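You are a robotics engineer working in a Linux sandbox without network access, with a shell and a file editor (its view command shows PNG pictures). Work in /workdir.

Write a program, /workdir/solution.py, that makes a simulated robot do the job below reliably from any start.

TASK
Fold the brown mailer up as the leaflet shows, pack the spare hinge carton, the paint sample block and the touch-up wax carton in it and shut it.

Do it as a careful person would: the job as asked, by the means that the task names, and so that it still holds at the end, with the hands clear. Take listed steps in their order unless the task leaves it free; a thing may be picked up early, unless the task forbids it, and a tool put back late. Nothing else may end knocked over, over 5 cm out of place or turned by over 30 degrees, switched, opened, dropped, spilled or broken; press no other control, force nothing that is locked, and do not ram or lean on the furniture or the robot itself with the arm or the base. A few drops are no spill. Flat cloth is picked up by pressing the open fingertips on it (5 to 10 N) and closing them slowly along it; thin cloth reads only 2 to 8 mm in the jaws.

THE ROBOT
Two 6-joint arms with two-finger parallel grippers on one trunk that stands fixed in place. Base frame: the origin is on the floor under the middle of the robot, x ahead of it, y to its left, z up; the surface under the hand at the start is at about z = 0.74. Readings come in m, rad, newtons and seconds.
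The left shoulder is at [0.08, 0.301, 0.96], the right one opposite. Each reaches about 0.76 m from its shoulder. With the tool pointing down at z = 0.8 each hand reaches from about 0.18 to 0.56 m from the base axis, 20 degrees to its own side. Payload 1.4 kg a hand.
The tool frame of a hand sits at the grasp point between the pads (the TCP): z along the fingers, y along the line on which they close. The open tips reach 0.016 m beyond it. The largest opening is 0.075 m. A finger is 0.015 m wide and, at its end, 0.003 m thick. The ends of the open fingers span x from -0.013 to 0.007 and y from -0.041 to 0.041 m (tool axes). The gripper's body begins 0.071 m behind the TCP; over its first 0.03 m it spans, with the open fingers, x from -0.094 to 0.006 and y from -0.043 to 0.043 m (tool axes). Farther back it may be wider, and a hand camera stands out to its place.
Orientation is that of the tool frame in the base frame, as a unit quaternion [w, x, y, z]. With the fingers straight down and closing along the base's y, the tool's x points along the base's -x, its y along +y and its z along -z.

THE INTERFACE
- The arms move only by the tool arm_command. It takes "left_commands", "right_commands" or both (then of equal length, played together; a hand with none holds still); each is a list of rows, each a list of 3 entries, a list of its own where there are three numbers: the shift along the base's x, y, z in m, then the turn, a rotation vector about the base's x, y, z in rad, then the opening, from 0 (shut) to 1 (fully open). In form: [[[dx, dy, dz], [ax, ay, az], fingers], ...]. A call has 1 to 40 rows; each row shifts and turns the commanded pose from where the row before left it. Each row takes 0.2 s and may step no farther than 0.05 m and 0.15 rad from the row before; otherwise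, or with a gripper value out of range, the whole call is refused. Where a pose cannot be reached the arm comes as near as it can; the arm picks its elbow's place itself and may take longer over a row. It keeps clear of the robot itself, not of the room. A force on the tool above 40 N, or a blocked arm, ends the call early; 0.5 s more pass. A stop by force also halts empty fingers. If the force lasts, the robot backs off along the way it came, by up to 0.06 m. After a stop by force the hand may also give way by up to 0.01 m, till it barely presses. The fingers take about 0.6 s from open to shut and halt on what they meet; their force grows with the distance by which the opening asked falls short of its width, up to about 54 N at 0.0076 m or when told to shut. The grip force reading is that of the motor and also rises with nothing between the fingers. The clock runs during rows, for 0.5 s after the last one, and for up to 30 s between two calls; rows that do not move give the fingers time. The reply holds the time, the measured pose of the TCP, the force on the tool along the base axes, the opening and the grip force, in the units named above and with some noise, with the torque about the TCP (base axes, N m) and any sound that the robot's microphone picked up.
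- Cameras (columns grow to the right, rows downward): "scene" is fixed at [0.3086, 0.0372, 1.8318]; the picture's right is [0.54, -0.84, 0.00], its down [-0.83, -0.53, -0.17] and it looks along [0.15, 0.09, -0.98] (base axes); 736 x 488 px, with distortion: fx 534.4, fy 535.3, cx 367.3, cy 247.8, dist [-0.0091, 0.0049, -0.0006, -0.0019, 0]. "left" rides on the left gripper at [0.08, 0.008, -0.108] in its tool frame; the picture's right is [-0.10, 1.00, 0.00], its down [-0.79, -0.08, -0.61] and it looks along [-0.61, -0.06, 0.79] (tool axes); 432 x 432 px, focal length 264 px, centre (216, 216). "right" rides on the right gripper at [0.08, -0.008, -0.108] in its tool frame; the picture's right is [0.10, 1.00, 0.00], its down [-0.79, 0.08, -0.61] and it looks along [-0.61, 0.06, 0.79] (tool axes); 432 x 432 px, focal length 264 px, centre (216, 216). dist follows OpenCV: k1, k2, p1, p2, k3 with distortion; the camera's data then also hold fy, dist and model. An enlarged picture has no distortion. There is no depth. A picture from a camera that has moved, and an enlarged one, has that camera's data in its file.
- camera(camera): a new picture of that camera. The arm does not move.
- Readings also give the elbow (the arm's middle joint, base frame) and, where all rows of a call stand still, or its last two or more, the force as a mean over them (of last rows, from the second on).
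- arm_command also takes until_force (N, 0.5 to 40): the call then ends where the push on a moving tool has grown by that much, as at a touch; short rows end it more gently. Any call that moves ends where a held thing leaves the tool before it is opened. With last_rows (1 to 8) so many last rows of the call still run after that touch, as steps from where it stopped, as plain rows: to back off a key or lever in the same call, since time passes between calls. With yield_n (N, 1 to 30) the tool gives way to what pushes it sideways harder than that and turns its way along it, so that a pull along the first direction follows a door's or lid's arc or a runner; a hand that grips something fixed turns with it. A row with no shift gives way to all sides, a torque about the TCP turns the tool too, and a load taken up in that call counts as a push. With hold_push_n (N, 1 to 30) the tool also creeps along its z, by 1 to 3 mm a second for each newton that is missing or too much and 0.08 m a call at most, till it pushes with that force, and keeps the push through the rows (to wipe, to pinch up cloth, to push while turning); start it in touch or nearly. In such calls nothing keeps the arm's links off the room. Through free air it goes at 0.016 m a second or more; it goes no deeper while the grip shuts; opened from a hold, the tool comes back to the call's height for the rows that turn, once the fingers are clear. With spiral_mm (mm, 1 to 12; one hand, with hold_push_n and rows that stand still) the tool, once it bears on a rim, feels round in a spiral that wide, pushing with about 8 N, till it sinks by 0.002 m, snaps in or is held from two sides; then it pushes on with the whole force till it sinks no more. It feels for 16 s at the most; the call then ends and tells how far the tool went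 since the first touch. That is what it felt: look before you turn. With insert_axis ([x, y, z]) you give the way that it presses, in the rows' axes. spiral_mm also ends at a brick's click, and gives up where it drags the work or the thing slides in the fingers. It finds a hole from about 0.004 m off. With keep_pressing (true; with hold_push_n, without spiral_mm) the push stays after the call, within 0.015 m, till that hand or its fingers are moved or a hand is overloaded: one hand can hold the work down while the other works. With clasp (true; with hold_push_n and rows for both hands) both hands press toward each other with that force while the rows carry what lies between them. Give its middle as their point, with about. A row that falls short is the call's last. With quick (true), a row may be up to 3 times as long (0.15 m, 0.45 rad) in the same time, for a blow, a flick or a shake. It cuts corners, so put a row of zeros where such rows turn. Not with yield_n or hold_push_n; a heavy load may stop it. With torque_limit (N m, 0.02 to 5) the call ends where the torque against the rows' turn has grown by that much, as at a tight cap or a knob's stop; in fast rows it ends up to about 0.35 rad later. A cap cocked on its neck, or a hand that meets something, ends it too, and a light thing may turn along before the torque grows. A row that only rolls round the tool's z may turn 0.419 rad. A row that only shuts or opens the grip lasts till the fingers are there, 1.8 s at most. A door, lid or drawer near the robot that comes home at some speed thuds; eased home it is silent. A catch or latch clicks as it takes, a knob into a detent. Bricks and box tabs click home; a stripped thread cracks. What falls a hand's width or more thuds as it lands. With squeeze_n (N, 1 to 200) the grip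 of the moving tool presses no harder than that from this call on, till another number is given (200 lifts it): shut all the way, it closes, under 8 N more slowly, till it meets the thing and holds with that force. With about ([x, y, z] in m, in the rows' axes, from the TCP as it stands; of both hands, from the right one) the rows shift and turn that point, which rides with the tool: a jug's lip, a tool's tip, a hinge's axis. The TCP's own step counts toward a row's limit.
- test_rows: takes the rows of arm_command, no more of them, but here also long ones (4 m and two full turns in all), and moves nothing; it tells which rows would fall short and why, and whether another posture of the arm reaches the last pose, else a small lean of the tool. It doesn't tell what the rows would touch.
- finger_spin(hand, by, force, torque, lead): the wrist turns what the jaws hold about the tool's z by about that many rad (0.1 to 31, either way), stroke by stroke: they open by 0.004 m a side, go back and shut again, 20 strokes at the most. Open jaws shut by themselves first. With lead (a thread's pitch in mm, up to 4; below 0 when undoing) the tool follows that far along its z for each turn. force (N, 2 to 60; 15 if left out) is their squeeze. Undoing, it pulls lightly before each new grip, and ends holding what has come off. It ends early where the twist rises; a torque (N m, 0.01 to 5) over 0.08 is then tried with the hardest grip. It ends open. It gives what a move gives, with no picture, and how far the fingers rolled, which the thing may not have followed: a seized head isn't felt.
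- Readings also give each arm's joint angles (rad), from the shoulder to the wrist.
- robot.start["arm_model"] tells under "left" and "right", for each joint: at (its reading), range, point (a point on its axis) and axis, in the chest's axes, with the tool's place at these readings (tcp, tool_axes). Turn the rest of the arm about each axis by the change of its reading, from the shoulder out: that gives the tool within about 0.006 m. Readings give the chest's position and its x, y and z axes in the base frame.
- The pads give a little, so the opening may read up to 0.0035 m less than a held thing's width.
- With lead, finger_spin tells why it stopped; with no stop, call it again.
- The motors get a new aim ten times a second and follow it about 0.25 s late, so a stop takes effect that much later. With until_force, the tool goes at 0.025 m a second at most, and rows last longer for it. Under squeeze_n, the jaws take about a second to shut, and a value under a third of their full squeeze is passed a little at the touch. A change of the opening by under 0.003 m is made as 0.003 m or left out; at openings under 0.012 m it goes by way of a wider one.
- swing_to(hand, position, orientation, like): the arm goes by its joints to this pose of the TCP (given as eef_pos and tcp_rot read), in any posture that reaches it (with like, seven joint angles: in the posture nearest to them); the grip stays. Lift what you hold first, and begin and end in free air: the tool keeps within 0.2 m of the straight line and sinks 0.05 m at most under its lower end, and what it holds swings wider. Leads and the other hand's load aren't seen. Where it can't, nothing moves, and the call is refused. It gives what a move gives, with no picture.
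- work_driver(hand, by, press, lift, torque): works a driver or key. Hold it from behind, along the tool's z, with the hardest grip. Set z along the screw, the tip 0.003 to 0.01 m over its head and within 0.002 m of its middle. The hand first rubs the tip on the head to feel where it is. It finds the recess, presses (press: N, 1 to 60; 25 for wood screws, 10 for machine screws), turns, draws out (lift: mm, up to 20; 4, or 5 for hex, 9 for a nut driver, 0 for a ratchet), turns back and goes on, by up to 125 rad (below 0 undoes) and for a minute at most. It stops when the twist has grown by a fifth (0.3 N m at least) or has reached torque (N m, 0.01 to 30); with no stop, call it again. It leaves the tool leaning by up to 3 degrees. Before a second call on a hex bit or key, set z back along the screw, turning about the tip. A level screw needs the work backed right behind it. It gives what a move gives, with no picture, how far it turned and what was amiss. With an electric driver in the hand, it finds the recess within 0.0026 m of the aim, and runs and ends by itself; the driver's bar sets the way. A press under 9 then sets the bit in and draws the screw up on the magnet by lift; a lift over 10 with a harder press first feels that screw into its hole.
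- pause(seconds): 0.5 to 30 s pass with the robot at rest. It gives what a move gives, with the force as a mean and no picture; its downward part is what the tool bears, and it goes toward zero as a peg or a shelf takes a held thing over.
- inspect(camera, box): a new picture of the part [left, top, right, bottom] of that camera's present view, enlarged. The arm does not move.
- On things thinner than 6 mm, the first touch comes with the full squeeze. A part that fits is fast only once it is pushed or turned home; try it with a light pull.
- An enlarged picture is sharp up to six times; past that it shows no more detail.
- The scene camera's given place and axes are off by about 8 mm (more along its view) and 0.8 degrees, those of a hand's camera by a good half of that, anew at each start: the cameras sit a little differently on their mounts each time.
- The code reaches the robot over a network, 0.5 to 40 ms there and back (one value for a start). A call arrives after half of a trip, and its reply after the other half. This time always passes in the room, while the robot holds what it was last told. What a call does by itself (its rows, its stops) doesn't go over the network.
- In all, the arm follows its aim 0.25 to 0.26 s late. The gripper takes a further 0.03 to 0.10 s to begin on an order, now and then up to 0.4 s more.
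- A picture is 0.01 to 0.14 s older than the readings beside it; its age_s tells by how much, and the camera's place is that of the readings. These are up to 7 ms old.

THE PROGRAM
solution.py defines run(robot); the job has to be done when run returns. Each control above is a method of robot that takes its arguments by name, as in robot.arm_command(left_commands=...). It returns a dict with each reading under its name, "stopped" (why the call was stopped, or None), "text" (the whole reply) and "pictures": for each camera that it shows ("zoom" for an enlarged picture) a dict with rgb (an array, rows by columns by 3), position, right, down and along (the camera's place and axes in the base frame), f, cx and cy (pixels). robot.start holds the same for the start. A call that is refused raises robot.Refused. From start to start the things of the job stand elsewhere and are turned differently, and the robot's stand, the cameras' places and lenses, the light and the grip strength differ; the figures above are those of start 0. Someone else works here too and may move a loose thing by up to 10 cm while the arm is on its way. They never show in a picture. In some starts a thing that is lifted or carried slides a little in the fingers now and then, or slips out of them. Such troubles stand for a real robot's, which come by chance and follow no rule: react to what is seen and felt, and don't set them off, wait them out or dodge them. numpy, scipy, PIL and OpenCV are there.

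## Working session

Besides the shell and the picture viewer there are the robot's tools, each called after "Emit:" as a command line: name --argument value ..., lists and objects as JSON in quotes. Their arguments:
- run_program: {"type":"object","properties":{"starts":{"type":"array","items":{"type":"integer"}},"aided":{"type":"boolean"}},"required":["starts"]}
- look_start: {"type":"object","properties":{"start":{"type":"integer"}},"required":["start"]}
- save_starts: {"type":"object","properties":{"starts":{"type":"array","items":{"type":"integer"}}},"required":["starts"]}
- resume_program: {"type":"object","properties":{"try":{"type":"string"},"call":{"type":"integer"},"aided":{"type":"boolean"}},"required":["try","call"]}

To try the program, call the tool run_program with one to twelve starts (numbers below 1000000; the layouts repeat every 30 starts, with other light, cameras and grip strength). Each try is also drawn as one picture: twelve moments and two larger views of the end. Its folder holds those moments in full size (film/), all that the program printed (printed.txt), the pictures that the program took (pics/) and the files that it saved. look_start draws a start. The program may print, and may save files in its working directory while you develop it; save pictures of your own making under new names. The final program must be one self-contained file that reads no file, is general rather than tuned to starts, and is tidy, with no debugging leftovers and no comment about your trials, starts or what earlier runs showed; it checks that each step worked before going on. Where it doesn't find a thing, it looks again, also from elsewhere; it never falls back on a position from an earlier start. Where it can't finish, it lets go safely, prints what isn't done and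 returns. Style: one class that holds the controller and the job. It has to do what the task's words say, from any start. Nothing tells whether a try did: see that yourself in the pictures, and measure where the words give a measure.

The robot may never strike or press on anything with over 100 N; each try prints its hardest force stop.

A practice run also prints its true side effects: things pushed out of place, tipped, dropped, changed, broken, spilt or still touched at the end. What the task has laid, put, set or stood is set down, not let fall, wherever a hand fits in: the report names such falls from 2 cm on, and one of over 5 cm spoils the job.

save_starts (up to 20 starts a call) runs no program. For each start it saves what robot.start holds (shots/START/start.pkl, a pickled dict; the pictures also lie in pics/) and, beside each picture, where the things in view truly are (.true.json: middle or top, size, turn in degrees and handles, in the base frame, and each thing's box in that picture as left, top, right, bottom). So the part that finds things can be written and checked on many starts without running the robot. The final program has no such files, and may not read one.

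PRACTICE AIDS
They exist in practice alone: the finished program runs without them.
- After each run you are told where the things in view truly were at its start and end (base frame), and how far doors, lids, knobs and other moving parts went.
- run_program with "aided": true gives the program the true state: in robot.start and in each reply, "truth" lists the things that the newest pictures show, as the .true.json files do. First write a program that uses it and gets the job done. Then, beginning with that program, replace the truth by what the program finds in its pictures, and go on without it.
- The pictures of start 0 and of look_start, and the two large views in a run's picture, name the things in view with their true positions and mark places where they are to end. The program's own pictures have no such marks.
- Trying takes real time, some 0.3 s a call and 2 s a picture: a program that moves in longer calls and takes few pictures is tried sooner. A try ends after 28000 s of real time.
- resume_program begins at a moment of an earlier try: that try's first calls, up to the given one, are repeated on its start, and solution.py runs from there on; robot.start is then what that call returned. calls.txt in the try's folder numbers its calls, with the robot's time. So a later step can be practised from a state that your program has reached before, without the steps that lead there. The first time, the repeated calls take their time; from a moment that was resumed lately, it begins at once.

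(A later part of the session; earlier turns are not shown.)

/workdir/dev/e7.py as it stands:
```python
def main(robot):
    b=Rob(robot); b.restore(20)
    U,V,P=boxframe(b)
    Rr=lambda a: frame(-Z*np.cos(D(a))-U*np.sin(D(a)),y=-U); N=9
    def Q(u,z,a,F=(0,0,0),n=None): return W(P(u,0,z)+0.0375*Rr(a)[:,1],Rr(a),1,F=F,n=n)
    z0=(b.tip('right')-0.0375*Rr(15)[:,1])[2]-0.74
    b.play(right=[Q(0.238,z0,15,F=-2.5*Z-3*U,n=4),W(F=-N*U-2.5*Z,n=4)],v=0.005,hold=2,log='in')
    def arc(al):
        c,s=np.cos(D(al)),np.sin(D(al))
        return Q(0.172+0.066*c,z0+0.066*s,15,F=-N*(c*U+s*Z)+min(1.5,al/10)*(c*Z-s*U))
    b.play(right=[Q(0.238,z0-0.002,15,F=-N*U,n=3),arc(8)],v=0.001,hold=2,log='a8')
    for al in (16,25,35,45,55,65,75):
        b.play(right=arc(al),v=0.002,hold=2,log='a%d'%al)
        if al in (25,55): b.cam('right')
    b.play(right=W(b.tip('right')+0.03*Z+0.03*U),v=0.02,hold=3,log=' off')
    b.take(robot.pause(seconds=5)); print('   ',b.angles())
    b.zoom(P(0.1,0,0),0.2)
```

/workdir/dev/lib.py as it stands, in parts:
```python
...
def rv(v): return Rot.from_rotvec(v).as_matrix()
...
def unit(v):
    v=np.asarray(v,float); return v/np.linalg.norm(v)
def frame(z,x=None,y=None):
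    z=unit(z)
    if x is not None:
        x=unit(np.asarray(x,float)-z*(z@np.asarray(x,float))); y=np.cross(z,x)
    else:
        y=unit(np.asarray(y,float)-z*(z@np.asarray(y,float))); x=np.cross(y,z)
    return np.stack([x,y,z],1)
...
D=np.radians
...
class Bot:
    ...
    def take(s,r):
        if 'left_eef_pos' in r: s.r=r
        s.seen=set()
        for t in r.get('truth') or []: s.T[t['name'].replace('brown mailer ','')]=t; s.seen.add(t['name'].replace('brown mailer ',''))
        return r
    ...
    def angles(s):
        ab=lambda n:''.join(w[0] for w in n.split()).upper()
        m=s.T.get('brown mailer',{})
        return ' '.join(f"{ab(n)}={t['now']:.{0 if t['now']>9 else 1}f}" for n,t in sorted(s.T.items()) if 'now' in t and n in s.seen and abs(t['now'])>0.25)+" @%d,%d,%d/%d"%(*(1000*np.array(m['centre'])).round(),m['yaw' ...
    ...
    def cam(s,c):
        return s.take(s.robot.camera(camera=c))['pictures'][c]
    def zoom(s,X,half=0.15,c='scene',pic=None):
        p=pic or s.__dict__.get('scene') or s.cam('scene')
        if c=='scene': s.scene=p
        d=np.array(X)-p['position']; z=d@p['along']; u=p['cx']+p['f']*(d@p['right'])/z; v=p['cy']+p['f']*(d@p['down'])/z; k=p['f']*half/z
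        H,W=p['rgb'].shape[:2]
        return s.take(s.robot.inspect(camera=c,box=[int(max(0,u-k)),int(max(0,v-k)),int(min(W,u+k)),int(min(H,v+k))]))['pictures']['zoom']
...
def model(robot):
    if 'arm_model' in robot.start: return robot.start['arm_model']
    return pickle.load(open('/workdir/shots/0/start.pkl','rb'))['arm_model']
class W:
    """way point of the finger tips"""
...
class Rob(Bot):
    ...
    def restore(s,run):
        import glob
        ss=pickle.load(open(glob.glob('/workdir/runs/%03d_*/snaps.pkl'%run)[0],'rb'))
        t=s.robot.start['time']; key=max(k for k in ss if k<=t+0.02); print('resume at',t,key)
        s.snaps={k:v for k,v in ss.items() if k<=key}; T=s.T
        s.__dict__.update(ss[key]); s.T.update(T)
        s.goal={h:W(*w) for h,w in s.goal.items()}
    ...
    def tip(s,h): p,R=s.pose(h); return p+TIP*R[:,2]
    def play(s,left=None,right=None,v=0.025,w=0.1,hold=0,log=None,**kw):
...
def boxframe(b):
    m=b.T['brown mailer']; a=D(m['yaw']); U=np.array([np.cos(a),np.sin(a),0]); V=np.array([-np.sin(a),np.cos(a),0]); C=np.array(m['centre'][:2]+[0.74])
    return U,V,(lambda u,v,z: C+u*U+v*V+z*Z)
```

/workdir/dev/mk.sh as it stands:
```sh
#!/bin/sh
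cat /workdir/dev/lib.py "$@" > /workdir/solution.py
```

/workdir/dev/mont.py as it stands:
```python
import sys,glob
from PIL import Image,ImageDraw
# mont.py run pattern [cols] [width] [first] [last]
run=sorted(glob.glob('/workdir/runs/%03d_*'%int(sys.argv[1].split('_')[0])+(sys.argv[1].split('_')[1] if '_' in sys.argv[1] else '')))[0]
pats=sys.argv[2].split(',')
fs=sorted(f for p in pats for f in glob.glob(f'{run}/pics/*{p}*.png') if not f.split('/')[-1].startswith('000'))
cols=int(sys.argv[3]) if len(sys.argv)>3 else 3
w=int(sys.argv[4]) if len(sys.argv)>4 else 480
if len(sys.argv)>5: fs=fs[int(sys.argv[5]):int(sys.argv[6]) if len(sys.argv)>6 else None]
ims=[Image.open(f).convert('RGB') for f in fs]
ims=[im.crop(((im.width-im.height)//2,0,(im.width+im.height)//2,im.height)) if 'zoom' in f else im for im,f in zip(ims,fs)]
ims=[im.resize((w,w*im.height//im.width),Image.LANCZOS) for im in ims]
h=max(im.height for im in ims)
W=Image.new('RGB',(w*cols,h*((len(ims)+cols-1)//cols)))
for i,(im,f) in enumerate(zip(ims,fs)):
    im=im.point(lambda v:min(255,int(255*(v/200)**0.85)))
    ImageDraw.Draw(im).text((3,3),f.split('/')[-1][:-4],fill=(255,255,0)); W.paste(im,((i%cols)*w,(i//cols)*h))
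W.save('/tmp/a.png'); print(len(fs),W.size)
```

```bash
cd /workdir; cat > dev/e9.py <<'E'
def main(robot):
    b=Rob(robot); b.restore(23)
    U,V,P=boxframe(b)
    Rr=lambda a: frame(-Z*np.cos(D(a))-U*np.sin(D(a)),y=-U)
    def Q(u,z,a,F=(0,0,0),n=None,g=1): return W(P(u,0,z)+0.0375*g*Rr(a)[:,1],Rr(a),g,F=F,n=n)
    b.play(right=[Q(0.26,0.03,55),Q(0.255,0.002,55)],v=0.01,hold=2,log='dn')
    b.play(right=[Q(0.225,0.002,55)],v=0.005,hold=2,log='in')
    b.cam('right')
    for u,z,k in ((0.21,0.015,2),(0.19,0.025,2),(0.17,0.035,2),(0.15,0.04,3),(0.13,0.045,4),(0.11,0.047,4),(0.09,0.047,4)):
        b.play(right=Q(u,z,55,F=-k*U),v=0.005,hold=2,log='u%d'%(u*1000))
        if u in (0.17,0.09): b.cam('right'); b.cam('left')
    b.play(right=Q(0.18,0.03,55),v=0.02,hold=3,log=' off')
    b.take(robot.pause(seconds=5)); print('   ',b.angles())
    b.zoom(P(0.1,0,0),0.2)
E
sh dev/mk.sh dev/e9.py; tail -4 runs/023_start0/calls.txt
```

```text
16 32.8 s arm_command
17 38.3 s pause
18 38.3 s camera
19 38.4 s inspect
```

Emit:
resume_program --try "023_start0" --call 16 --aided true

```text
start 0: the program ran to its end; ended at 59 s after 18 calls; force stops 0; side effects: spares is still touched; picture: runs/024_start0/film.png
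truly, at the start (base frame, m): brown mailer middle [0.43, 0.126, 0.741], turned -92.0 degrees; spare hinge carton middle [0.588, 0.294, 0.75], turned 22.0 degrees; brown mailer inside top [0.434, 0.126, 0.743], turned -92.0 degrees; paint sample block middle [0.302, 0.42, 0.748], turned -84.0 degrees; touch-up wax carton middle [0.298, -0.154, 0.749], turned -122.0 degrees; brown mailer right front ear middle [0.332, 0.002, 0.741], turned to -0.0 degrees (shut 90.0, open 0.0); brown mailer front wall middle [0.336, 0.13, 0.741], turned to 0.0 degrees (shut 90.0, open 0.0); brown mailer right outer wall middle [0.424, -0.01, 0.741], turned to 0.0 degrees (shut 90.0, open 0.0); brown mailer right wall top middle [0.423, -0.045, 0.741], turned to 0.0 degrees (shut 90.0, open 0.0); brown mailer right inner wall middle [0.422, -0.081, 0.741], turned to 0.0 degrees (shut 90.0, open 0.0); brown mailer left front ear middle [0.342, 0.257, 0.741], turned to -0.0 degrees (shut 90.0, open 0.0); brown mailer left wall top middle [0.436, 0.298, 0.741], turned to 0.0 degrees (shut 90.0, open 0.0); brown mailer left inner wall middle [0.438, 0.333, 0.741], turned to 0.0 degrees (shut 90.0, open 0.0); brown mailer left outer wall middle [0.435, 0.262, 0.741], turned to 0.0 degrees (shut 90.0, open 0.0); brown mailer right back ear middle [0.517, -0.005, 0.741], turned to 0.0 degrees (shut 90.0, open 0.0); brown mailer back wall middle [0.524, 0.123, 0.741], turned to -0.0 degrees (shut 90.0, open 0.0)
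truly, at the end (base frame, m): brown mailer middle [0.433, 0.13, 0.741], turned -91.0 degrees; spare hinge carton middle [0.589, 0.295, 0.75], turned 23.0 degrees; brown mailer inside top [0.437, 0.13, 0.743], turned -91.0 degrees; paint sample block middle [0.302, 0.42, 0.748], turned -84.0 degrees; touch-up wax carton middle [0.298, -0.154, 0.749], turned -122.0 degrees; brown mailer right inner wall middle [0.428, -0.042, 0.82], turned to -0.7 degrees (shut 90.0, open 0.0); brown mailer right wall top middle [0.429, -0.018, 0.794], turned to -0.8 degrees (shut 90.0, open 0.0); brown mailer right outer wall middle [0.43, 0.005, 0.766], turned to 49.5 degrees (shut 90.0, open 0.0); brown mailer left outer wall middle [0.436, 0.266, 0.742], turned to 0.0 degrees (shut 90.0, open 0.0); brown mailer left wall top middle [0.437, 0.301, 0.742], turned to -0.0 degrees (shut 90.0, open 0.0); brown mailer left front ear middle [0.343, 0.259, 0.742], turned to 0.0 degrees (shut 90.0, open 0.0); brown mailer left back ear middle [0.528, 0.255, 0.742], turned to 0.2 degrees (shut 90.0, open 0.0); brown mailer right front ear middle [0.337, 0.005, 0.742], turned to 0.0 degrees (shut 90.0, open 0.0); brown mailer front wall middle [0.339, 0.132, 0.742], turned to 0.0 degrees (shut 90.0, open 0.0); brown mailer back wall middle [0.527, 0.127, 0.741], turned to 0.0 degrees (shut 90.0, open 0.0); brown mailer right back ear middle [0.522, 0.0, 0.742], turned to 0.0 degrees (shut 90.0, open 0.0)
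truly, parts that move: brown mailer right front ear turns from 90 (shut) to 0 (open) degrees: -0 at the start, -0 to -0 on the way, 0 at the end; brown mailer front wall turns from 90 (shut) to 0 (open) degrees: 0 at the start, 0 to 0 on the way, 0 at the end; brown mailer right outer wall turns from 90 (shut) to 0 (open) degrees: 0 at the start, 0 to 103 on the way, 49.5 at the end; brown mailer right wall top turns from 90 (shut) to 0 (open) degrees: 0 at the start, -7 to 23 on the way, -0.8 at the end; brown mailer right inner wall turns from 90 (shut) to 0 (open) degrees: 0 at the start, -5.3 to 17.6 on the way, -0.7 at the end; brown mailer left front ear turns from 90 (shut) to 0 (open) degrees: -0 at the start, -0 to -0 on the way, 0 at the end; brown mailer left wall top turns from 90 (shut) to 0 (open) degrees: 0 at the start, 0 to 0 on the way, -0 at the end; brown mailer left inner wall turns from 90 (shut) to 0 (open) degrees: 0 at the start, 0 to 0 on the way, -0 at the end
resume at 32.8 32.8
dn[35.7] r: e[-4 -2  0] F[ 0 -2  4] RIW=3.8 RWT=7.1 @430,127,741/-92
in[37.8] r: e[ 1 -9  0] F[ 1 -5  4] RIW=3.8 RWT=7.1 @430,127,741/-92
u210[39.6] r: e[-7  2 -6] F[ 1 -1 -2] RIW=5.7 ROW=3.0 RWT=10 @430,127,741/-92
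u190[41.6] r: e[-5  2 -3] F[ 0 -1 -2] RIW=9 ROW=8.7 RWT=14 @430,127,741/-92
u170[43.5] r: e[-5 -3 -9] F[-1 -3 -3] RIW=8.5 ROW=15 RWT=14 @430,127,741/-92
u150[45.5] r: e[-6  0 -8] F[-2 -4 -1] RIW=5.5 ROW=32 RWT=9 @430,127,741/-92
u130[47.5] r: e[ -4 -13  -9] F[ -6 -12   5] RIW=3.2 ROW=38 RWT=5.8 @431,127,741/-92
u110[49.4] r: e[-4  8  6] F[-3 -4  2] RIW=0.9 ROW=86 RWT=0.9 @433,130,741/-91
u90[51.2] r: e[-4  3  5] F[-4 -5  2] RIW=-5.3 ROW=103 RWT=-7.0 @433,130,741/-91
 off[53.4] r: e[-3 -2 -4] F[ 3  1 -2] RIW=-0.7 ROW=50 RWT=-0.8 @433,130,741/-91
    RIW=-0.7 ROW=50 RWT=-0.8 @433,130,741/-91
```

```bash
cd /workdir; python3 dev/mont.py 24 right,left,zoom 3 420; tail -12 runs/024_start0/calls.txt
```

```text
6 (1260, 840)
23 43.6 s camera
24 43.6 s camera
25 45.5 s arm_command
26 47.5 s arm_command
27 49.4 s arm_command
28 51.2 s arm_command
29 51.2 s camera
30 51.2 s camera
31 53.4 s arm_command
32 58.9 s pause
33 59.0 s camera
34 59.0 s inspect
```

View /tmp/a.png

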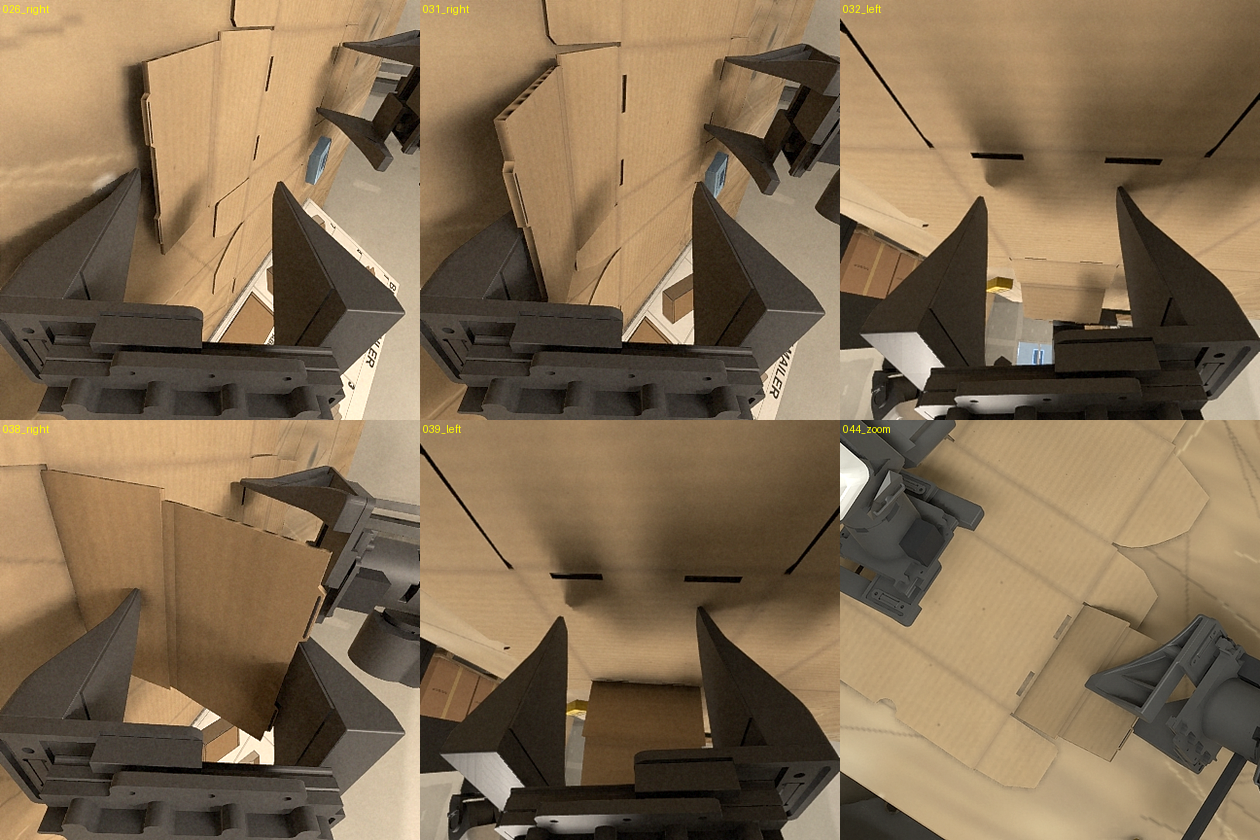

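```bash
cd /workdir; cat > dev/e9.py <<'E'
def main(robot):
    b=Rob(robot); b.restore(24)
    U,V,P=boxframe(b)
    Rr=lambda a: frame(-Z*np.cos(D(a))-U*np.sin(D(a)),y=-U)
    def Q(u,z,a,F=(0,0,0),n=None,g=0): return W(P(u,0,z)+0.0375*g*Rr(a)[:,1],Rr(a),g,F=F,n=n)
    b.play(right=[Q(0.26,0.06,55,g=1)],v=0.01,hold=2,log='out')
    b.play(right=[Q(0.2,0.04,55)],hold=2,log='shut')
    for u in (0.105,0.09,0.075,0.06):
        b.play(right=[Q(0.14,0.045,55),Q(u,0.045 if u>0.08 else 0.04,55,F=-4*U)],v=0.005,hold=2,log='u%d'%(u*1000))
        b.play(right=Q(0.17,0.04,55),v=0.01,log=' off')
        b.take(robot.pause(seconds=10)); print('   ',b.angles())
    b.take(robot.pause(seconds=30)); print('   ',b.angles())
    b.take(robot.pause(seconds=30)); print('   ',b.angles())
    b.play(right=[Q(0.14,0.045,55),Q(0.06,0.04,55,F=-4*U)],v=0.005,hold=2,log='again')
    b.take(robot.pause(seconds=30)); print('   ',b.angles())
    b.play(right=Q(0.17,0.04,55),v=0.01,log=' off')
    b.take(robot.pause(seconds=10)); print('   ',b.angles())
E
sh dev/mk.sh dev/e9.py
```

```text
(no output)
```

Emit:
resume_program --try "024_start0" --call 31 --aided true

```text
start 0: the program ran to its end; ended at 240 s after 20 calls; force stops 0; side effects: spares is still touched; picture: runs/025_start0/film.png
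truly, at the start (base frame, m): brown mailer middle [0.43, 0.126, 0.741], turned -92.0 degrees; spare hinge carton middle [0.588, 0.294, 0.75], turned 22.0 degrees; brown mailer inside top [0.434, 0.126, 0.743], turned -92.0 degrees; paint sample block middle [0.302, 0.42, 0.748], turned -84.0 degrees; touch-up wax carton middle [0.298, -0.154, 0.749], turned -122.0 degrees; brown mailer right front ear middle [0.332, 0.002, 0.741], turned to -0.0 degrees (shut 90.0, open 0.0); brown mailer front wall middle [0.336, 0.13, 0.741], turned to 0.0 degrees (shut 90.0, open 0.0); brown mailer right outer wall middle [0.424, -0.01, 0.741], turned to 0.0 degrees (shut 90.0, open 0.0); brown mailer right wall top middle [0.423, -0.045, 0.741], turned to 0.0 degrees (shut 90.0, open 0.0); brown mailer right inner wall middle [0.422, -0.081, 0.741], turned to 0.0 degrees (shut 90.0, open 0.0); brown mailer left front ear middle [0.342, 0.257, 0.741], turned to -0.0 degrees (shut 90.0, open 0.0); brown mailer left wall top middle [0.436, 0.298, 0.741], turned to 0.0 degrees (shut 90.0, open 0.0); brown mailer left inner wall middle [0.438, 0.333, 0.741], turned to 0.0 degrees (shut 90.0, open 0.0); brown mailer left outer wall middle [0.435, 0.262, 0.741], turned to 0.0 degrees (shut 90.0, open 0.0); brown mailer right back ear middle [0.517, -0.005, 0.741], turned to 0.0 degrees (shut 90.0, open 0.0); brown mailer back wall middle [0.524, 0.123, 0.741], turned to -0.0 degrees (shut 90.0, open 0.0)
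truly, at the end (base frame, m): brown mailer middle [0.433, 0.129, 0.741], turned -92.0 degrees; spare hinge carton middle [0.589, 0.295, 0.75], turned 23.0 degrees; brown mailer inside top [0.437, 0.129, 0.743], turned -92.0 degrees; paint sample block middle [0.302, 0.42, 0.748], turned -84.0 degrees; touch-up wax carton middle [0.298, -0.154, 0.749], turned -122.0 degrees; brown mailer left outer wall middle [0.437, 0.265, 0.742], turned to 0.0 degrees (shut 90.0, open 0.0); brown mailer right wall top middle [0.43, 0.017, 0.81], turned to -0.1 degrees (shut 90.0, open 0.0); brown mailer right outer wall middle [0.43, 0.022, 0.774], turned to 82.7 degrees (shut 90.0, open 0.0); brown mailer right inner wall middle [0.43, 0.013, 0.844], turned to -0.2 degrees (shut 90.0, open 0.0); brown mailer left wall top middle [0.438, 0.301, 0.742], turned to -0.0 degrees (shut 90.0, open 0.0); brown mailer left front ear middle [0.344, 0.259, 0.742], turned to 0.0 degrees (shut 90.0, open 0.0); brown mailer right front ear middle [0.337, 0.004, 0.742], turned to -0.0 degrees (shut 90.0, open 0.0); brown mailer left back ear middle [0.529, 0.254, 0.742], turned to 0.1 degrees (shut 90.0, open 0.0); brown mailer front wall middle [0.34, 0.132, 0.742], turned to -0.0 degrees (shut 90.0, open 0.0); brown mailer right back ear middle [0.522, -0.001, 0.742], turned to 0.0 degrees (shut 90.0, open 0.0); brown mailer back wall middle [0.527, 0.127, 0.741], turned to 0.0 degrees (shut 90.0, open 0.0)
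truly, parts that move: brown mailer right front ear turns from 90 (shut) to 0 (open) degrees: -0 at the start, -0 to -0 on the way, -0 at the end; brown mailer front wall turns from 90 (shut) to 0 (open) degrees: 0 at the start, 0 to 0 on the way, -0 at the end; brown mailer right outer wall turns from 90 (shut) to 0 (open) degrees: 0 at the start, 0 to 139.9 on the way, 82.7 at the end; brown mailer right wall top turns from 90 (shut) to 0 (open) degrees: 0 at the start, -7 to 14.2 on the way, -0.1 at the end; brown mailer right inner wall turns from 90 (shut) to 0 (open) degrees: 0 at the start, -5.3 to 9.1 on the way, -0.2 at the end; brown mailer left front ear turns from 90 (shut) to 0 (open) degrees: -0 at the start, -0 to -0 on the way, 0 at the end; brown mailer left wall top turns from 90 (shut) to 0 (open) degrees: 0 at the start, 0 to 0 on the way, -0 at the end; brown mailer left inner wall turns from 90 (shut) to 0 (open) degrees: 0 at the start, 0 to 0 on the way, -0 at the end
resume at 53.4 53.4
out[56.1] r: e[-3 -2 -4] F[-1  1 -2] RIW=-0.7 ROW=50 RWT=-0.8 @433,130,741/-91
shut[57.7] r: e[-6  0  0] F[0 0 1] RIW=-0.7 ROW=50 RWT=-0.8 @433,130,741/-91
u105[62.6] r: e[-4  8  7] F[-4 -3  2] ROW=97 @433,130,741/-91
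 off[64.6] r: e[-2 -1 -5] F[ 4  1 -3] ROW=50 @433,130,741/-91
    ROW=50 @433,130,741/-91
u90[79.5] r: e[-3  9 10] F[-4 -3  2] ROW=113 @433,130,741/-91
 off[81.8] r: e[-1 -1 -5] F[ 3  2 -2] ROW=56 @433,130,741/-91
    ROW=56 @433,130,741/-91
u75[97.5] r: e[-3  6  6] F[-4 -4  2] ROW=128 @433,130,741/-91
 off[100.1] r: e[-2 -1 -5] F[ 4  1 -2] ROW=64 @433,130,741/-91
    ROW=64 @433,129,741/-91
u60[116.3] r: e[-3  8  9] F[-4 -4  2] ROW=138 @433,129,741/-91
 off[119.1] r: e[-1 -1 -5] F[ 4  0 -3] ROW=72 @433,129,741/-91
    ROW=72 @433,129,741/-91
    ROW=72 @433,129,741/-92
    ROW=72 @433,129,741/-92
again[196.4] r: e[-4  6  8] F[-4 -4  2] ROW=138 @433,129,741/-92
    ROW=140 @433,129,741/-92
 off[229.7] r: e[-2 -1 -5] F[ 3  1 -3] ROW=83 @433,129,741/-92
    ROW=83 @433,129,741/-92
```

```bash
cd /workdir
cat > dev/e9.py <<'E'
def main(robot):
    b=Rob(robot); b.restore(25)
    U,V,P=boxframe(b)
    Rr=lambda a: frame(-Z*np.cos(D(a))-U*np.sin(D(a)),y=-U)
    def Q(u,z,a,F=(0,0,0),n=None,g=0): return W(P(u,0,z)+0.0375*g*Rr(a)[:,1],Rr(a),g,F=F,n=n)
    for k in (1,2,4):
        b.play(right=[Q(0.12,0.045,55),Q(0.06,0.04,55,F=-4*U)],v=0.01,hold=2)
        for i in range(k): b.take(robot.pause(seconds=30))
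        a=b.angles()
        b.play(right=Q(0.14,0.04,55),v=0.01,hold=3); print(k*30,a,'->',b.angles())
    b.play(right=[Q(0.12,0.045,55),Q(0.09,0.047,55,F=-3*U)],v=0.01,hold=2)
    b.play(left=[W(b.tip('left')+0.03*Z),W(P(-0.18,0,0.03)),W(P(-0.18,0,0.003)),W(F=-12*Z,n=3)],log='l')
    for z,f in ((0.025,3),(0.015,4),(0.008,6),(0.006,15)):
        b.play(right=[Q(0.09,0.047,55),Q(0.065,0.035,45,F=-3*U-2*Z),Q(0.05,z,35,F=-f*Z)],v=0.01,hold=3)
        a=b.angles()
        b.play(right=[Q(0.07,0.045,45),Q(0.10,0.05,55),Q(0.15,0.04,55)],v=0.01,hold=3); print(z,a,'->',b.angles())
E
sh dev/mk.sh dev/e9.py; tail -3 runs/025_start0/calls.txt
```

```text
49 227.0 s pause
50 229.7 s arm_command
51 240.2 s pause
```

Emit:
resume_program --try "025_start0" --call 50 --aided true

```text
start 0: the program ran to its end; ended at 496 s after 23 calls; force stops 0; side effects: spares left inner is still touched; picture: runs/026_start0/film.png
truly, at the start (base frame, m): brown mailer middle [0.43, 0.126, 0.741], turned -92.0 degrees; spare hinge carton middle [0.588, 0.294, 0.75], turned 22.0 degrees; brown mailer inside top [0.434, 0.126, 0.743], turned -92.0 degrees; paint sample block middle [0.302, 0.42, 0.748], turned -84.0 degrees; touch-up wax carton middle [0.298, -0.154, 0.749], turned -122.0 degrees; brown mailer right front ear middle [0.332, 0.002, 0.741], turned to -0.0 degrees (shut 90.0, open 0.0); brown mailer front wall middle [0.336, 0.13, 0.741], turned to 0.0 degrees (shut 90.0, open 0.0); brown mailer right outer wall middle [0.424, -0.01, 0.741], turned to 0.0 degrees (shut 90.0, open 0.0); brown mailer right wall top middle [0.423, -0.045, 0.741], turned to 0.0 degrees (shut 90.0, open 0.0); brown mailer right inner wall middle [0.422, -0.081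, 0.741], turned to 0.0 degrees (shut 90.0, open 0.0); brown mailer left front ear middle [0.342, 0.257, 0.741], turned to -0.0 degrees (shut 90.0, open 0.0); brown mailer left wall top middle [0.436, 0.298, 0.741], turned to 0.0 degrees (shut 90.0, open 0.0); brown mailer left inner wall middle [0.438, 0.333, 0.741], turned to 0.0 degrees (shut 90.0, open 0.0); brown mailer left outer wall middle [0.435, 0.262, 0.741], turned to 0.0 degrees (shut 90.0, open 0.0); brown mailer right back ear middle [0.517, -0.005, 0.741], turned to 0.0 degrees (shut 90.0, open 0.0); brown mailer back wall middle [0.524, 0.123, 0.741], turned to -0.0 degrees (shut 90.0, open 0.0)
truly, at the end (base frame, m): brown mailer middle [0.433, 0.132, 0.742], turned -92.0 degrees; spare hinge carton middle [0.591, 0.296, 0.75], turned 24.0 degrees; brown mailer inside top [0.437, 0.132, 0.743], turned -92.0 degrees; paint sample block middle [0.302, 0.42, 0.748], turned -84.0 degrees; touch-up wax carton middle [0.298, -0.154, 0.749], turned -122.0 degrees; brown mailer left wall top middle [0.44, 0.304, 0.741], turned to -0.3 degrees (shut 90.0, open 0.0); brown mailer left inner wall middle [0.441, 0.339, 0.741], turned to 0.3 degrees (shut 90.0, open 0.0); brown mailer left outer wall middle [0.438, 0.268, 0.742], turned to -0.0 degrees (shut 90.0, open 0.0); brown mailer right outer wall middle [0.429, 0.026, 0.774], turned to 84.1 degrees (shut 90.0, open 0.0); brown mailer right wall top middle [0.429, 0.022, 0.81], turned to -0.1 degrees (shut 90.0, open 0.0); brown mailer right inner wall middle [0.429, 0.018, 0.845], turned to -0.1 degrees (shut 90.0, open 0.0); brown mailer right front ear middle [0.336, 0.008, 0.742], turned to 0.0 degrees (shut 90.0, open 0.0); brown mailer left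 front ear middle [0.345, 0.263, 0.742], turned to 0.0 degrees (shut 90.0, open 0.0); brown mailer right back ear middle [0.521, 0.001, 0.742], turned to 0.0 degrees (shut 90.0, open 0.0); brown mailer left back ear middle [0.531, 0.256, 0.742], turned to 0.1 degrees (shut 90.0, open 0.0); brown mailer front wall middle [0.34, 0.136, 0.742], turned to -0.0 degrees (shut 90.0, open 0.0)
truly, parts that move: brown mailer right front ear turns from 90 (shut) to 0 (open) degrees: -0 at the start, -0 to -0 on the way, 0 at the end; brown mailer front wall turns from 90 (shut) to 0 (open) degrees: 0 at the start, 0 to 0 on the way, -0 at the end; brown mailer right outer wall turns from 90 (shut) to 0 (open) degrees: 0 at the start, 0 to 142.3 on the way, 84.1 at the end; brown mailer right wall top turns from 90 (shut) to 0 (open) degrees: 0 at the start, -0.8 to 0 on the way, -0.1 at the end; brown mailer right inner wall turns from 90 (shut) to 0 (open) degrees: 0 at the start, -0.7 to 0 on the way, -0.1 at the end; brown mailer left front ear turns from 90 (shut) to 0 (open) degrees: -0 at the start, -0 to -0 on the way, 0 at the end; brown mailer left wall top turns from 90 (shut) to 0 (open) degrees: 0 at the start, -0.3 to 0 on the way, -0.3 at the end; brown mailer left inner wall turns from 90 (shut) to 0 (open) degrees: 0 at the start, 0 to 0.3 on the way, 0.3 at the end
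resume at 229.7 229.7
30 ROW=140 @433,129,741/-92 -> ROW=83 @433,129,741/-92
60 ROW=141 @434,129,741/-92 -> ROW=83 @434,129,741/-92
120 ROW=140 @434,129,741/-92 -> ROW=83 @434,129,741/-92
l[466.4] l: e[-2  4  2] F[-1  0 16] ROW=108 @433,132,742/-92
0.025 ROW=141 @433,132,742/-92 -> ROW=83 @433,132,742/-92
0.015 ROW=142 @433,132,742/-92 -> ROW=84 @433,132,742/-92
0.008 LIW=0.3 ROW=142 @433,132,742/-92 -> LIW=0.3 ROW=84 @433,132,742/-92
0.006 LIW=0.3 LWT=-0.3 ROW=142 @433,132,741/-92 -> LIW=0.3 LWT=-0.3 ROW=84 @433,132,742/-92
```

```bash
cd /workdir
python3 - <<'E'
import pickle,json,glob
for s in range(30):
    T={}
    for f in glob.glob(f'shots/{s}/pics/*.true.json'):
        for t in json.load(open(f))['things']: T[t['name']]=t
    g=lambda n:(('%5.2f %5.2f %4d'%(*T[n]['centre'][:2],T[n]['yaw'])) if n in T else ' '*16)
    print(s,'|',g('brown mailer'),'|',g('spare hinge carton'),'|',g('paint sample block'),'|',g('touch-up wax carton'),T['brown mailer']['size'],T['brown mailer']['foot_top_z'],[n for n in T if 'mailer' not in n and n not in('spare hinge carton','paint sample block','touch-up wax carton')])
E
```

```text
0 |  0.43  0.13  -92 |  0.59  0.29   22 |  0.30  0.42  -84 |  0.30 -0.15 -122 [0.206, 0.123, 0.003] [0.74, 0.743] []
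1 |  0.42  0.00 -174 |  0.49  0.23   79 |  0.46  0.44 -178 |  0.46 -0.39 -147 [0.206, 0.123, 0.003] [0.74, 0.743] []
2 |  0.40  0.04 -126 |  0.52  0.37  -70 |  0.33  0.37   69 |  0.35 -0.42  112 [0.206, 0.123, 0.003] [0.74, 0.743] []
3 |  0.43 -0.03  -24 |  0.58  0.37    3 |  0.34  0.32  -26 |  0.35 -0.26  -93 [0.206, 0.123, 0.003] [0.74, 0.743] []
4 |  0.49  0.06 -170 |  0.39  0.33 -156 |  0.64  0.28   97 |  0.38 -0.29 -115 [0.206, 0.123, 0.003] [0.74, 0.743] []
5 |  0.48  0.06 -143 |  0.59  0.43 -115 |  0.42  0.44  -76 |  0.39 -0.18  -56 [0.206, 0.123, 0.003] [0.74, 0.743] []
6 |  0.36  0.18 -152 |  0.44  0.49 -149 |  0.33  0.39   -4 |  0.52 -0.23   92 [0.206, 0.123, 0.003] [0.74, 0.743] []
7 |  0.41 -0.08  144 |  0.47  0.29   81 |  0.30  0.29   91 |  0.41 -0.46  -51 [0.206, 0.123, 0.003] [0.74, 0.743] []
8 |  0.39  0.06  -68 |  0.56  0.41  -94 |  0.32  0.42  -14 |  0.31 -0.41  121 [0.206, 0.123, 0.003] [0.74, 0.743] []
9 |  0.39  0.07  -84 |  0.52  0.49  -99 |  0.47  0.35 -151 |  0.41 -0.25  -19 [0.206, 0.123, 0.003] [0.74, 0.743] []
10 |  0.47 -0.07   48 |  0.44  0.37   16 |  0.33  0.29 -112 |  0.33 -0.43   69 [0.206, 0.123, 0.003] [0.74, 0.743] []
11 |  0.34 -0.18  -28 |  0.51  0.27 -149 |  0.32  0.19  -30 |  0.43 -0.40 -137 [0.206, 0.123, 0.003] [0.74, 0.743] []
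12 |  0.41 -0.11   86 |  0.50  0.26   44 |  0.34  0.34  -49 |  0.31 -0.42   60 [0.206, 0.123, 0.003] [0.74, 0.743] []
13 |  0.44 -0.04  119 |  0.34  0.25 -110 |  0.39  0.45  128 |  0.45 -0.31   73 [0.206, 0.123, 0.003] [0.74, 0.743] []
14 |  0.48  0.06   41 |  0.25  0.33  -33 |  0.31  0.43  -17 |  0.42 -0.24   65 [0.206, 0.123, 0.003] [0.74, 0.743] []
15 |  0.46  0.02  139 |  0.54  0.23 -120 |  0.35  0.29   95 |  0.34 -0.33  -18 [0.206, 0.123, 0.003] [0.74, 0.743] []
16 |  0.43 -0.07    0 |  0.41  0.50  -63 |  0.25  0.53  -93 |  0.40 -0.30   15 [0.206, 0.123, 0.003] [0.74, 0.743] []
17 |  0.55 -0.00   72 |  0.45  0.40 -102 |  0.58  0.30  -12 |  0.48 -0.34  101 [0.206, 0.123, 0.003] [0.74, 0.743] []
18 |  0.34  0.11 -106 |  0.39  0.39  146 |  0.28  0.40  106 |  0.29 -0.23   66 [0.206, 0.123, 0.003] [0.74, 0.743] []
19 |  0.42  0.03 -180 |  0.28  0.45 -152 |  0.46  0.25  114 |  0.32 -0.35 -107 [0.206, 0.123, 0.003] [0.74, 0.743] []
20 |  0.46 -0.07 -176 |  0.43  0.26  -89 |  0.48  0.44  -30 |  0.36 -0.44 -158 [0.206, 0.123, 0.003] [0.74, 0.743] []
21 |  0.49 -0.21   14 |  0.51  0.26  -16 |  0.62  0.17  157 |  0.49 -0.41   15 [0.206, 0.123, 0.003] [0.74, 0.743] []
22 |  0.38 -0.10 -137 |  0.49  0.20  -37 |  0.33  0.18  -84 |  0.40 -0.48 -120 [0.206, 0.123, 0.003] [0.74, 0.743] []
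23 |  0.46  0.01 -130 |  0.68  0.29  179 |  0.42  0.40 -123 |  0.38 -0.34  119 [0.206, 0.123, 0.003] [0.74, 0.743] []
24 |  0.39 -0.14 -168 |  0.48  0.12 -101 |  0.23  0.18 -112 |  0.26 -0.50 -165 [0.206, 0.123, 0.003] [0.74, 0.743] []
25 |  0.40  0.06  -87 |  0.61  0.53  166 |  0.51  0.34  -29 |  0.37 -0.30   36 [0.206, 0.123, 0.003] [0.74, 0.743] []
26 |  0.42  0.04  160 |  0.32  0.39  172 |  0.38  0.26  124 |  0.33 -0.33   47 [0.206, 0.123, 0.003] [0.74, 0.743] []
27 |  0.44  0.01   87 |  0.67  0.31 -165 |  0.40  0.37  -21 |  0.48 -0.43  111 [0.206, 0.123, 0.003] [0.74, 0.743] []
28 |  0.45  0.10  -41 |  0.62  0.40  168 |  0.40  0.42  107 |  0.48 -0.27  -20 [0.206, 0.123, 0.003] [0.74, 0.743] []
29 |  0.49  0.05  147 |  0.38  0.37 -176 |  0.38  0.50  -75 |  0.48 -0.27   42 [0.206, 0.123, 0.003] [0.74, 0.743] []
```

```bash
cd /workdir; cat >> dev/lib.py <<'E'
def lean(d,a,x):
    return frame(-Z*np.cos(D(a))-unit(d)*np.sin(D(a)),x=x)
def shift_item(b,h,name,to):
    t=b.T[name]; a=D(t['yaw']); x=np.array([np.cos(a),np.sin(a),0]); base=np.array([0.06,0.3 if h=='left' else -0.3,0])
    c=np.array(t['centre'][:2]+[0.745])
    if x@(base-c)<0: x=-x
    R=frame(-Z,x=x); to=np.array([*to,0.745])
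    b.play(**{h:[W(c+0.05*Z,R,1)]}); b.play(**{h:[W(c),W(g=0,n=6)]},v=0.01,squeeze_n=8,log='grip')
    b.play(**{h:[W(c+0.012*Z),W(to+0.012*Z),W(to),W(g=1,n=4),W(to+0.08*Z)]},v=0.015,log='put')
E
python3 - <<'E'
s=open('/workdir/dev/lib.py').read()
s=s.replace("""    return pickle.load(open('/workdir/shots/0/start.pkl','rb'))['arm_model']""","""    raise KeyError('no model')""")
open('/workdir/dev/lib.py','w').write(s)
E
cat > dev/f1.py <<'E'
def main(robot):
    b=Rob(robot)
    shift_item(b,'right','touch-up wax carton',(0.33,-0.5))
    U,V,P=boxframe(b); u0=0.03
    b.play(left=W(P(u0,0.025,0.04),lean(V,30,-U),0),right=W(P(u0,-0.2,0.06),lean(-V,15,-U),1),squeeze_n=200)
    b.play(left=[W(P(u0,0.025,0.003)),W(F=-22*Z,n=4)],v=0.01,hold=2,log='hold')
    R=lean(-V,15,-U); N=13
    def Q(v,z,F=(0,0,0),n=None): return W(P(u0,v,z)+0.0375*R[:,1],R,1,F=F,n=n)
    b.play(right=Q(-0.14,0.03))
    b.play(right=[Q(-0.14,0.0),W(F=-3*Z,n=3)],v=0.01,hold=3,log='dn')
    z0=(b.tip('right')-0.0375*R[:,1])[2]-0.74
    b.play(right=[Q(-0.126,z0,F=-2.5*Z+3*V,n=4),W(F=N*V-2.5*Z,n=5)],v=0.005,hold=2,log='in'); b.cam('right')
    def arc(al):
        c,s=np.cos(D(al)),np.sin(D(al))
        return Q(-0.0615-0.0645*c,z0+0.0645*s,F=N*(c*V-s*Z)+min(5,al/2.5)*(c*Z+s*V))
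    b.play(right=[Q(-0.126,z0-0.002,F=N*V,n=3),arc(5)],v=0.001,hold=2,log='a5')
    for al in (10,16,25,35,45):
        b.play(right=arc(al),v=0.002,hold=2,log='a%d'%al)
        if al in (10,45): b.cam('right')
    b.play(right=[W(F=(0,0,0),n=5),W(b.tip('right')+0.0*Z-0.04*V)],v=0.02,hold=3,log=' off')
E
sh dev/mk.sh dev/f1.py
```

```text
(no output)
```

Emit:
run_program --starts '[16]' --aided true

```text
start 16: the program ran to its end; ended at 46 s after 18 calls; force stops 0; side effects: spares is still touched; picture: runs/027_start16/film.png
truly, at the start (base frame, m): brown mailer middle [0.429, -0.071, 0.741], turned 0.0 degrees; spare hinge carton middle [0.408, 0.501, 0.75], turned -63.0 degrees; brown mailer inside top [0.429, -0.067, 0.743], turned 0.0 degrees; paint sample block middle [0.252, 0.528, 0.748], turned -93.0 degrees; touch-up wax carton middle [0.399, -0.301, 0.749], turned 15.0 degrees; brown mailer left wall top middle [0.257, -0.071, 0.741], turned to 0.0 degrees (shut 90.0, open 0.0); brown mailer left outer wall middle [0.293, -0.071, 0.741], turned to 0.0 degrees (shut 90.0, open 0.0); brown mailer left inner wall middle [0.222, -0.071, 0.741], turned to 0.0 degrees (shut 90.0, open 0.0); brown mailer left back ear middle [0.301, 0.021, 0.741], turned to 0.0 degrees (shut 90.0, open 0.0); brown mailer left front ear middle [0.302, -0.164, 0.741], turned to -0.0 degrees (shut 90.0, open 0.0); brown mailer back wall middle [0.429, 0.023, 0.741], turned to -0.0 degrees (shut 90.0, open 0.0); brown mailer left lid wing middle [0.312, 0.116, 0.741], turned to 0.0 degrees (shut 90.0, open 0.0); brown mailer front wall middle [0.429, -0.165, 0.741], turned to 0.0 degrees (shut 90.0, open 0.0); brown mailer lid middle [0.429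, 0.115, 0.741], turned to -0.0 degrees (shut 90.0, open 0.0); brown mailer right outer wall middle [0.565, -0.071, 0.741], turned to 0.0 degrees (shut 90.0, open 0.0); brown mailer right back ear middle [0.556, 0.022, 0.741], turned to 0.0 degrees (shut 90.0, open 0.0)
truly, at the end (base frame, m): brown mailer middle [0.429, -0.071, 0.741], turned 0.0 degrees; spare hinge carton middle [0.408, 0.501, 0.75], turned -63.0 degrees; brown mailer inside top [0.429, -0.067, 0.743], turned 0.0 degrees; paint sample block middle [0.252, 0.528, 0.748], turned -93.0 degrees; touch-up wax carton middle [0.335, -0.488, 0.749], turned 9.0 degrees; brown mailer back wall middle [0.429, 0.023, 0.741], turned to 0.0 degrees (shut 90.0, open 0.0); brown mailer front wall middle [0.429, -0.165, 0.742], turned to -0.0 degrees (shut 90.0, open 0.0); brown mailer right back ear middle [0.556, 0.022, 0.742], turned to 0.0 degrees (shut 90.0, open 0.0); brown mailer right outer wall middle [0.565, -0.071, 0.742], turned to 0.0 degrees (shut 90.0, open 0.0); brown mailer right front ear middle [0.557, -0.163, 0.742], turned to 0.0 degrees (shut 90.0, open 0.0); brown mailer lid middle [0.429, 0.116, 0.741], turned to -0.0 degrees (shut 90.0, open 0.0); brown mailer right wall top middle [0.601, -0.071, 0.742], turned to -0.0 degrees (shut 90.0, open 0.0); brown mailer left back ear middle [0.301, 0.022, 0.742], turned to 0.0 degrees (shut 90.0, open 0.0); brown mailer left front ear middle [0.302, -0.164, 0.742], turned to 0.0 degrees (shut 90.0, open 0.0); brown mailer left outer wall middle [0.293, -0.071, 0.742], turned to 0.0 degrees (shut 90.0, open 0.0); brown mailer right lid wing middle [0.545, 0.117, 0.741], turned to 0.0 degrees (shut 90.0, open 0.0)
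truly, parts that move: brown mailer left wall top turns from 90 (shut) to 0 (open) degrees: 0 at the start, 0 to 0 on the way, 0 at the end; brown mailer left outer wall turns from 90 (shut) to 0 (open) degrees: 0 at the start, 0 to 0 on the way, 0 at the end; brown mailer left inner wall turns from 90 (shut) to 0 (open) degrees: 0 at the start, 0 to 0 on the way, 0 at the end; brown mailer left back ear turns from 90 (shut) to 0 (open) degrees: 0 at the start, 0 to 0 on the way, 0 at the end; brown mailer left front ear turns from 90 (shut) to 0 (open) degrees: -0 at the start, -0 to -0 on the way, 0 at the end; brown mailer back wall turns from 90 (shut) to 0 (open) degrees: -0 at the start, -0 to -0 on the way, 0 at the end; brown mailer left lid wing turns from 90 (shut) to 0 (open) degrees: 0 at the start, 0 to 0 on the way, 0 at the end; brown mailer front wall turns from 90 (shut) to 0 (open) degrees: 0 at the start, 0 to 0 on the way, -0 at the end
grip[9.5] r: e[-4 -2 -3] F[0 0 3] w29.4  @429,-71,741/0
put[15.8] r: e[-2 -3 -2] F[ 1  1 -2]  @429,-71,741/0
hold[24.3] l: e[-8  5 -9] F[-1  1 22]  @429,-71,741/0
dn[28.0] r: e[-4  1 -3] F[1 0 6]  @429,-71,741/0
in[30.7] r: e[ 3 11  3] F[ -2 -11   4]  @429,-71,741/0
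a5[33.9] r: e[-7 69 19] F[ 0  0 -1]  @429,-71,741/0
a10[35.4] r: e[-3 73 23] F[ 1  0 -1]  @429,-71,741/0
a16[37.1] r: e[-3 73 19] F[ 0  0 -2]  @429,-71,741/0
a25[39.3] r: e[-3 70 14] F[ 0  0 -2]  @429,-71,741/0
a35[41.4] r: e[-6 66  7] F[-1 -1 -2]  @429,-71,741/0
a45[43.5] r: e[-7 59  0] F[ 0 -1 -2]  @429,-71,741/0
 off[45.9] r: e[-4  2 -2] F[ 5  1 -1]  @429,-71,741/0
```

```bash
cd /workdir; python3 - <<'E'
from PIL import Image
import glob
fs=sorted(glob.glob('runs/027*/pics/*right.png'))[1:]
W=Image.new('RGB',(1300,650))
a=Image.open(fs[0]); W.paste(a.resize((650,650),Image.LANCZOS),(0,0)); W.paste(a.crop((90,130,190,230)).resize((650,650),Image.BICUBIC),(650,0)); W.save('/tmp/a.png')
E
```

```text
(no output)
```

View /tmp/a.png

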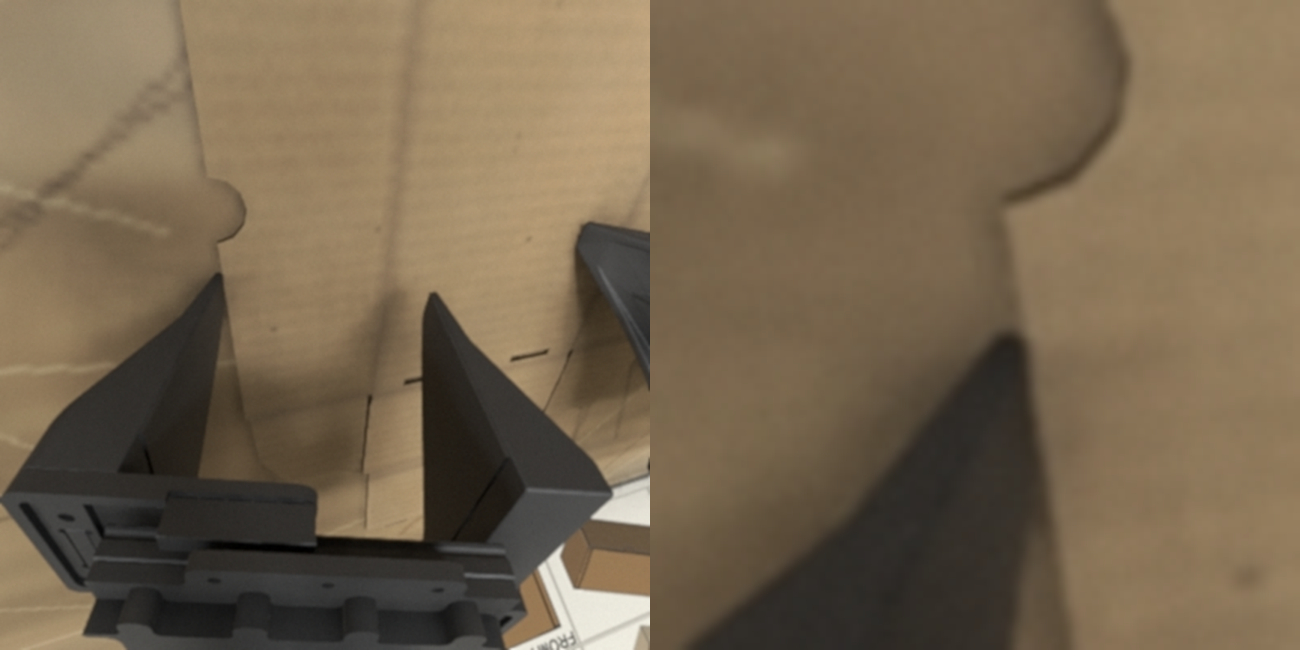

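```bash
cd /workdir; grep -n . runs/027_start16/calls.txt | sed -n 4,8p; python3 - <<'E'
s=open('/workdir/dev/lib.py').read()
s=s.replace("""    raise KeyError('no model')""","""    return pickle.load(open('/workdir/shots/0/start.pkl','rb'))['arm_model']""")
open('/workdir/dev/lib.py','w').write(s)
import pickle,numpy as np
a=[pickle.load(open(f'/workdir/shots/{i}/start.pkl','rb'))['arm_model']['left'] for i in (0,16,5)]
for m in a: print(m['at'],m['point'][:2],m['tcp'])
E
cat > dev/f1.py <<'E'
def main(robot):
    b=Rob(robot); b.restore(27); print('arm_model' in robot.start)
    U,V,P=boxframe(b); u0=0.04; N=8
    def trial(name,R,g,pt):
        pt=R@np.array(pt)
        def Q(v,z,F=(0,0,0),n=None): return W(P(u0,v,z)-pt,R,g,F=F,n=n)
        b.play(right=[Q(-0.145,0.03)])
        b.play(right=[Q(-0.14,0.0),W(F=-3*Z,n=3)],v=0.01,hold=3)
        z0=(b.tip('right')+pt)[2]-0.74
        b.play(right=[Q(-0.126,z0,F=-2.5*Z+3*V,n=4),W(F=N*V-2.5*Z,n=4)],v=0.005,hold=2)
        out=[]
        for z,f in ((0.0,-1),(0.004,0),(0.009,1),(0.014,2)):
            b.play(right=Q(-0.126,z0+z,F=N*V+f*Z),v=0.001,hold=2); e=b.tip('right')-b.goal['right'].p
            out.append('%.1f(%d,%d)'%(b.T['front wall']['now'],e@V*1000,e[2]*1000))
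            if e@V>0.03: break
        print(name,'z0=%.1f'%(z0*1000),*out)
        b.play(right=[W(F=(0,0,0),n=3),Q(-0.15,0.025)],v=0.02)
    for a in (15,8,25): trial('open%d'%a,lean(-V,a,-U),1,(0,-0.0375,0))
    for s in (1,-1):
        R=lean(-V,15,-U); R=rv(Z*D(10)*s)@rv(V*D(8)*s)@R
        c=max((R@[0.006,0,0],R@[-0.007,0,0]),key=lambda c:c@V); print(c*1000)
        trial('corner%d'%s,R,1,(0,-0.0375,0))
    for a in (5,15): trial('shut%d'%a,lean(-V,a,-U),0,(0,0.003,0))
    trial('plusx',lean(-V,3,V),0,(0.006,0,0))
E
sh dev/mk.sh dev/f1.py
```

```text
4:4 21.8 s arm_command
5:5 24.3 s arm_command
6:6 25.6 s arm_command
7:7 28.0 s arm_command
8:8 30.7 s arm_command
[-0.06423, 0.05882, 0.0, 1.63921, 1.43466, 1.58424, -0.07767] [[0.06, 0.3, -0.0409], [0.08, 0.3013, 0.0]] [0.3036, 0.3213, 0.0514]
[-0.8224, 0.39671, 0.0, 1.4556, 1.27496, 1.57254, -0.81001] [[0.06, 0.3, -0.0409], [0.0736, 0.3146, 0.0]] [0.2727, 0.5763, -0.0076]
[0.23946, 0.17837, 0.0, 1.74289, 1.21545, 1.57254, 0.23771] [[0.06, 0.3, -0.0409], [0.0794, 0.2952, 0.0]] [0.3257, 0.2247, -0.0085]
```

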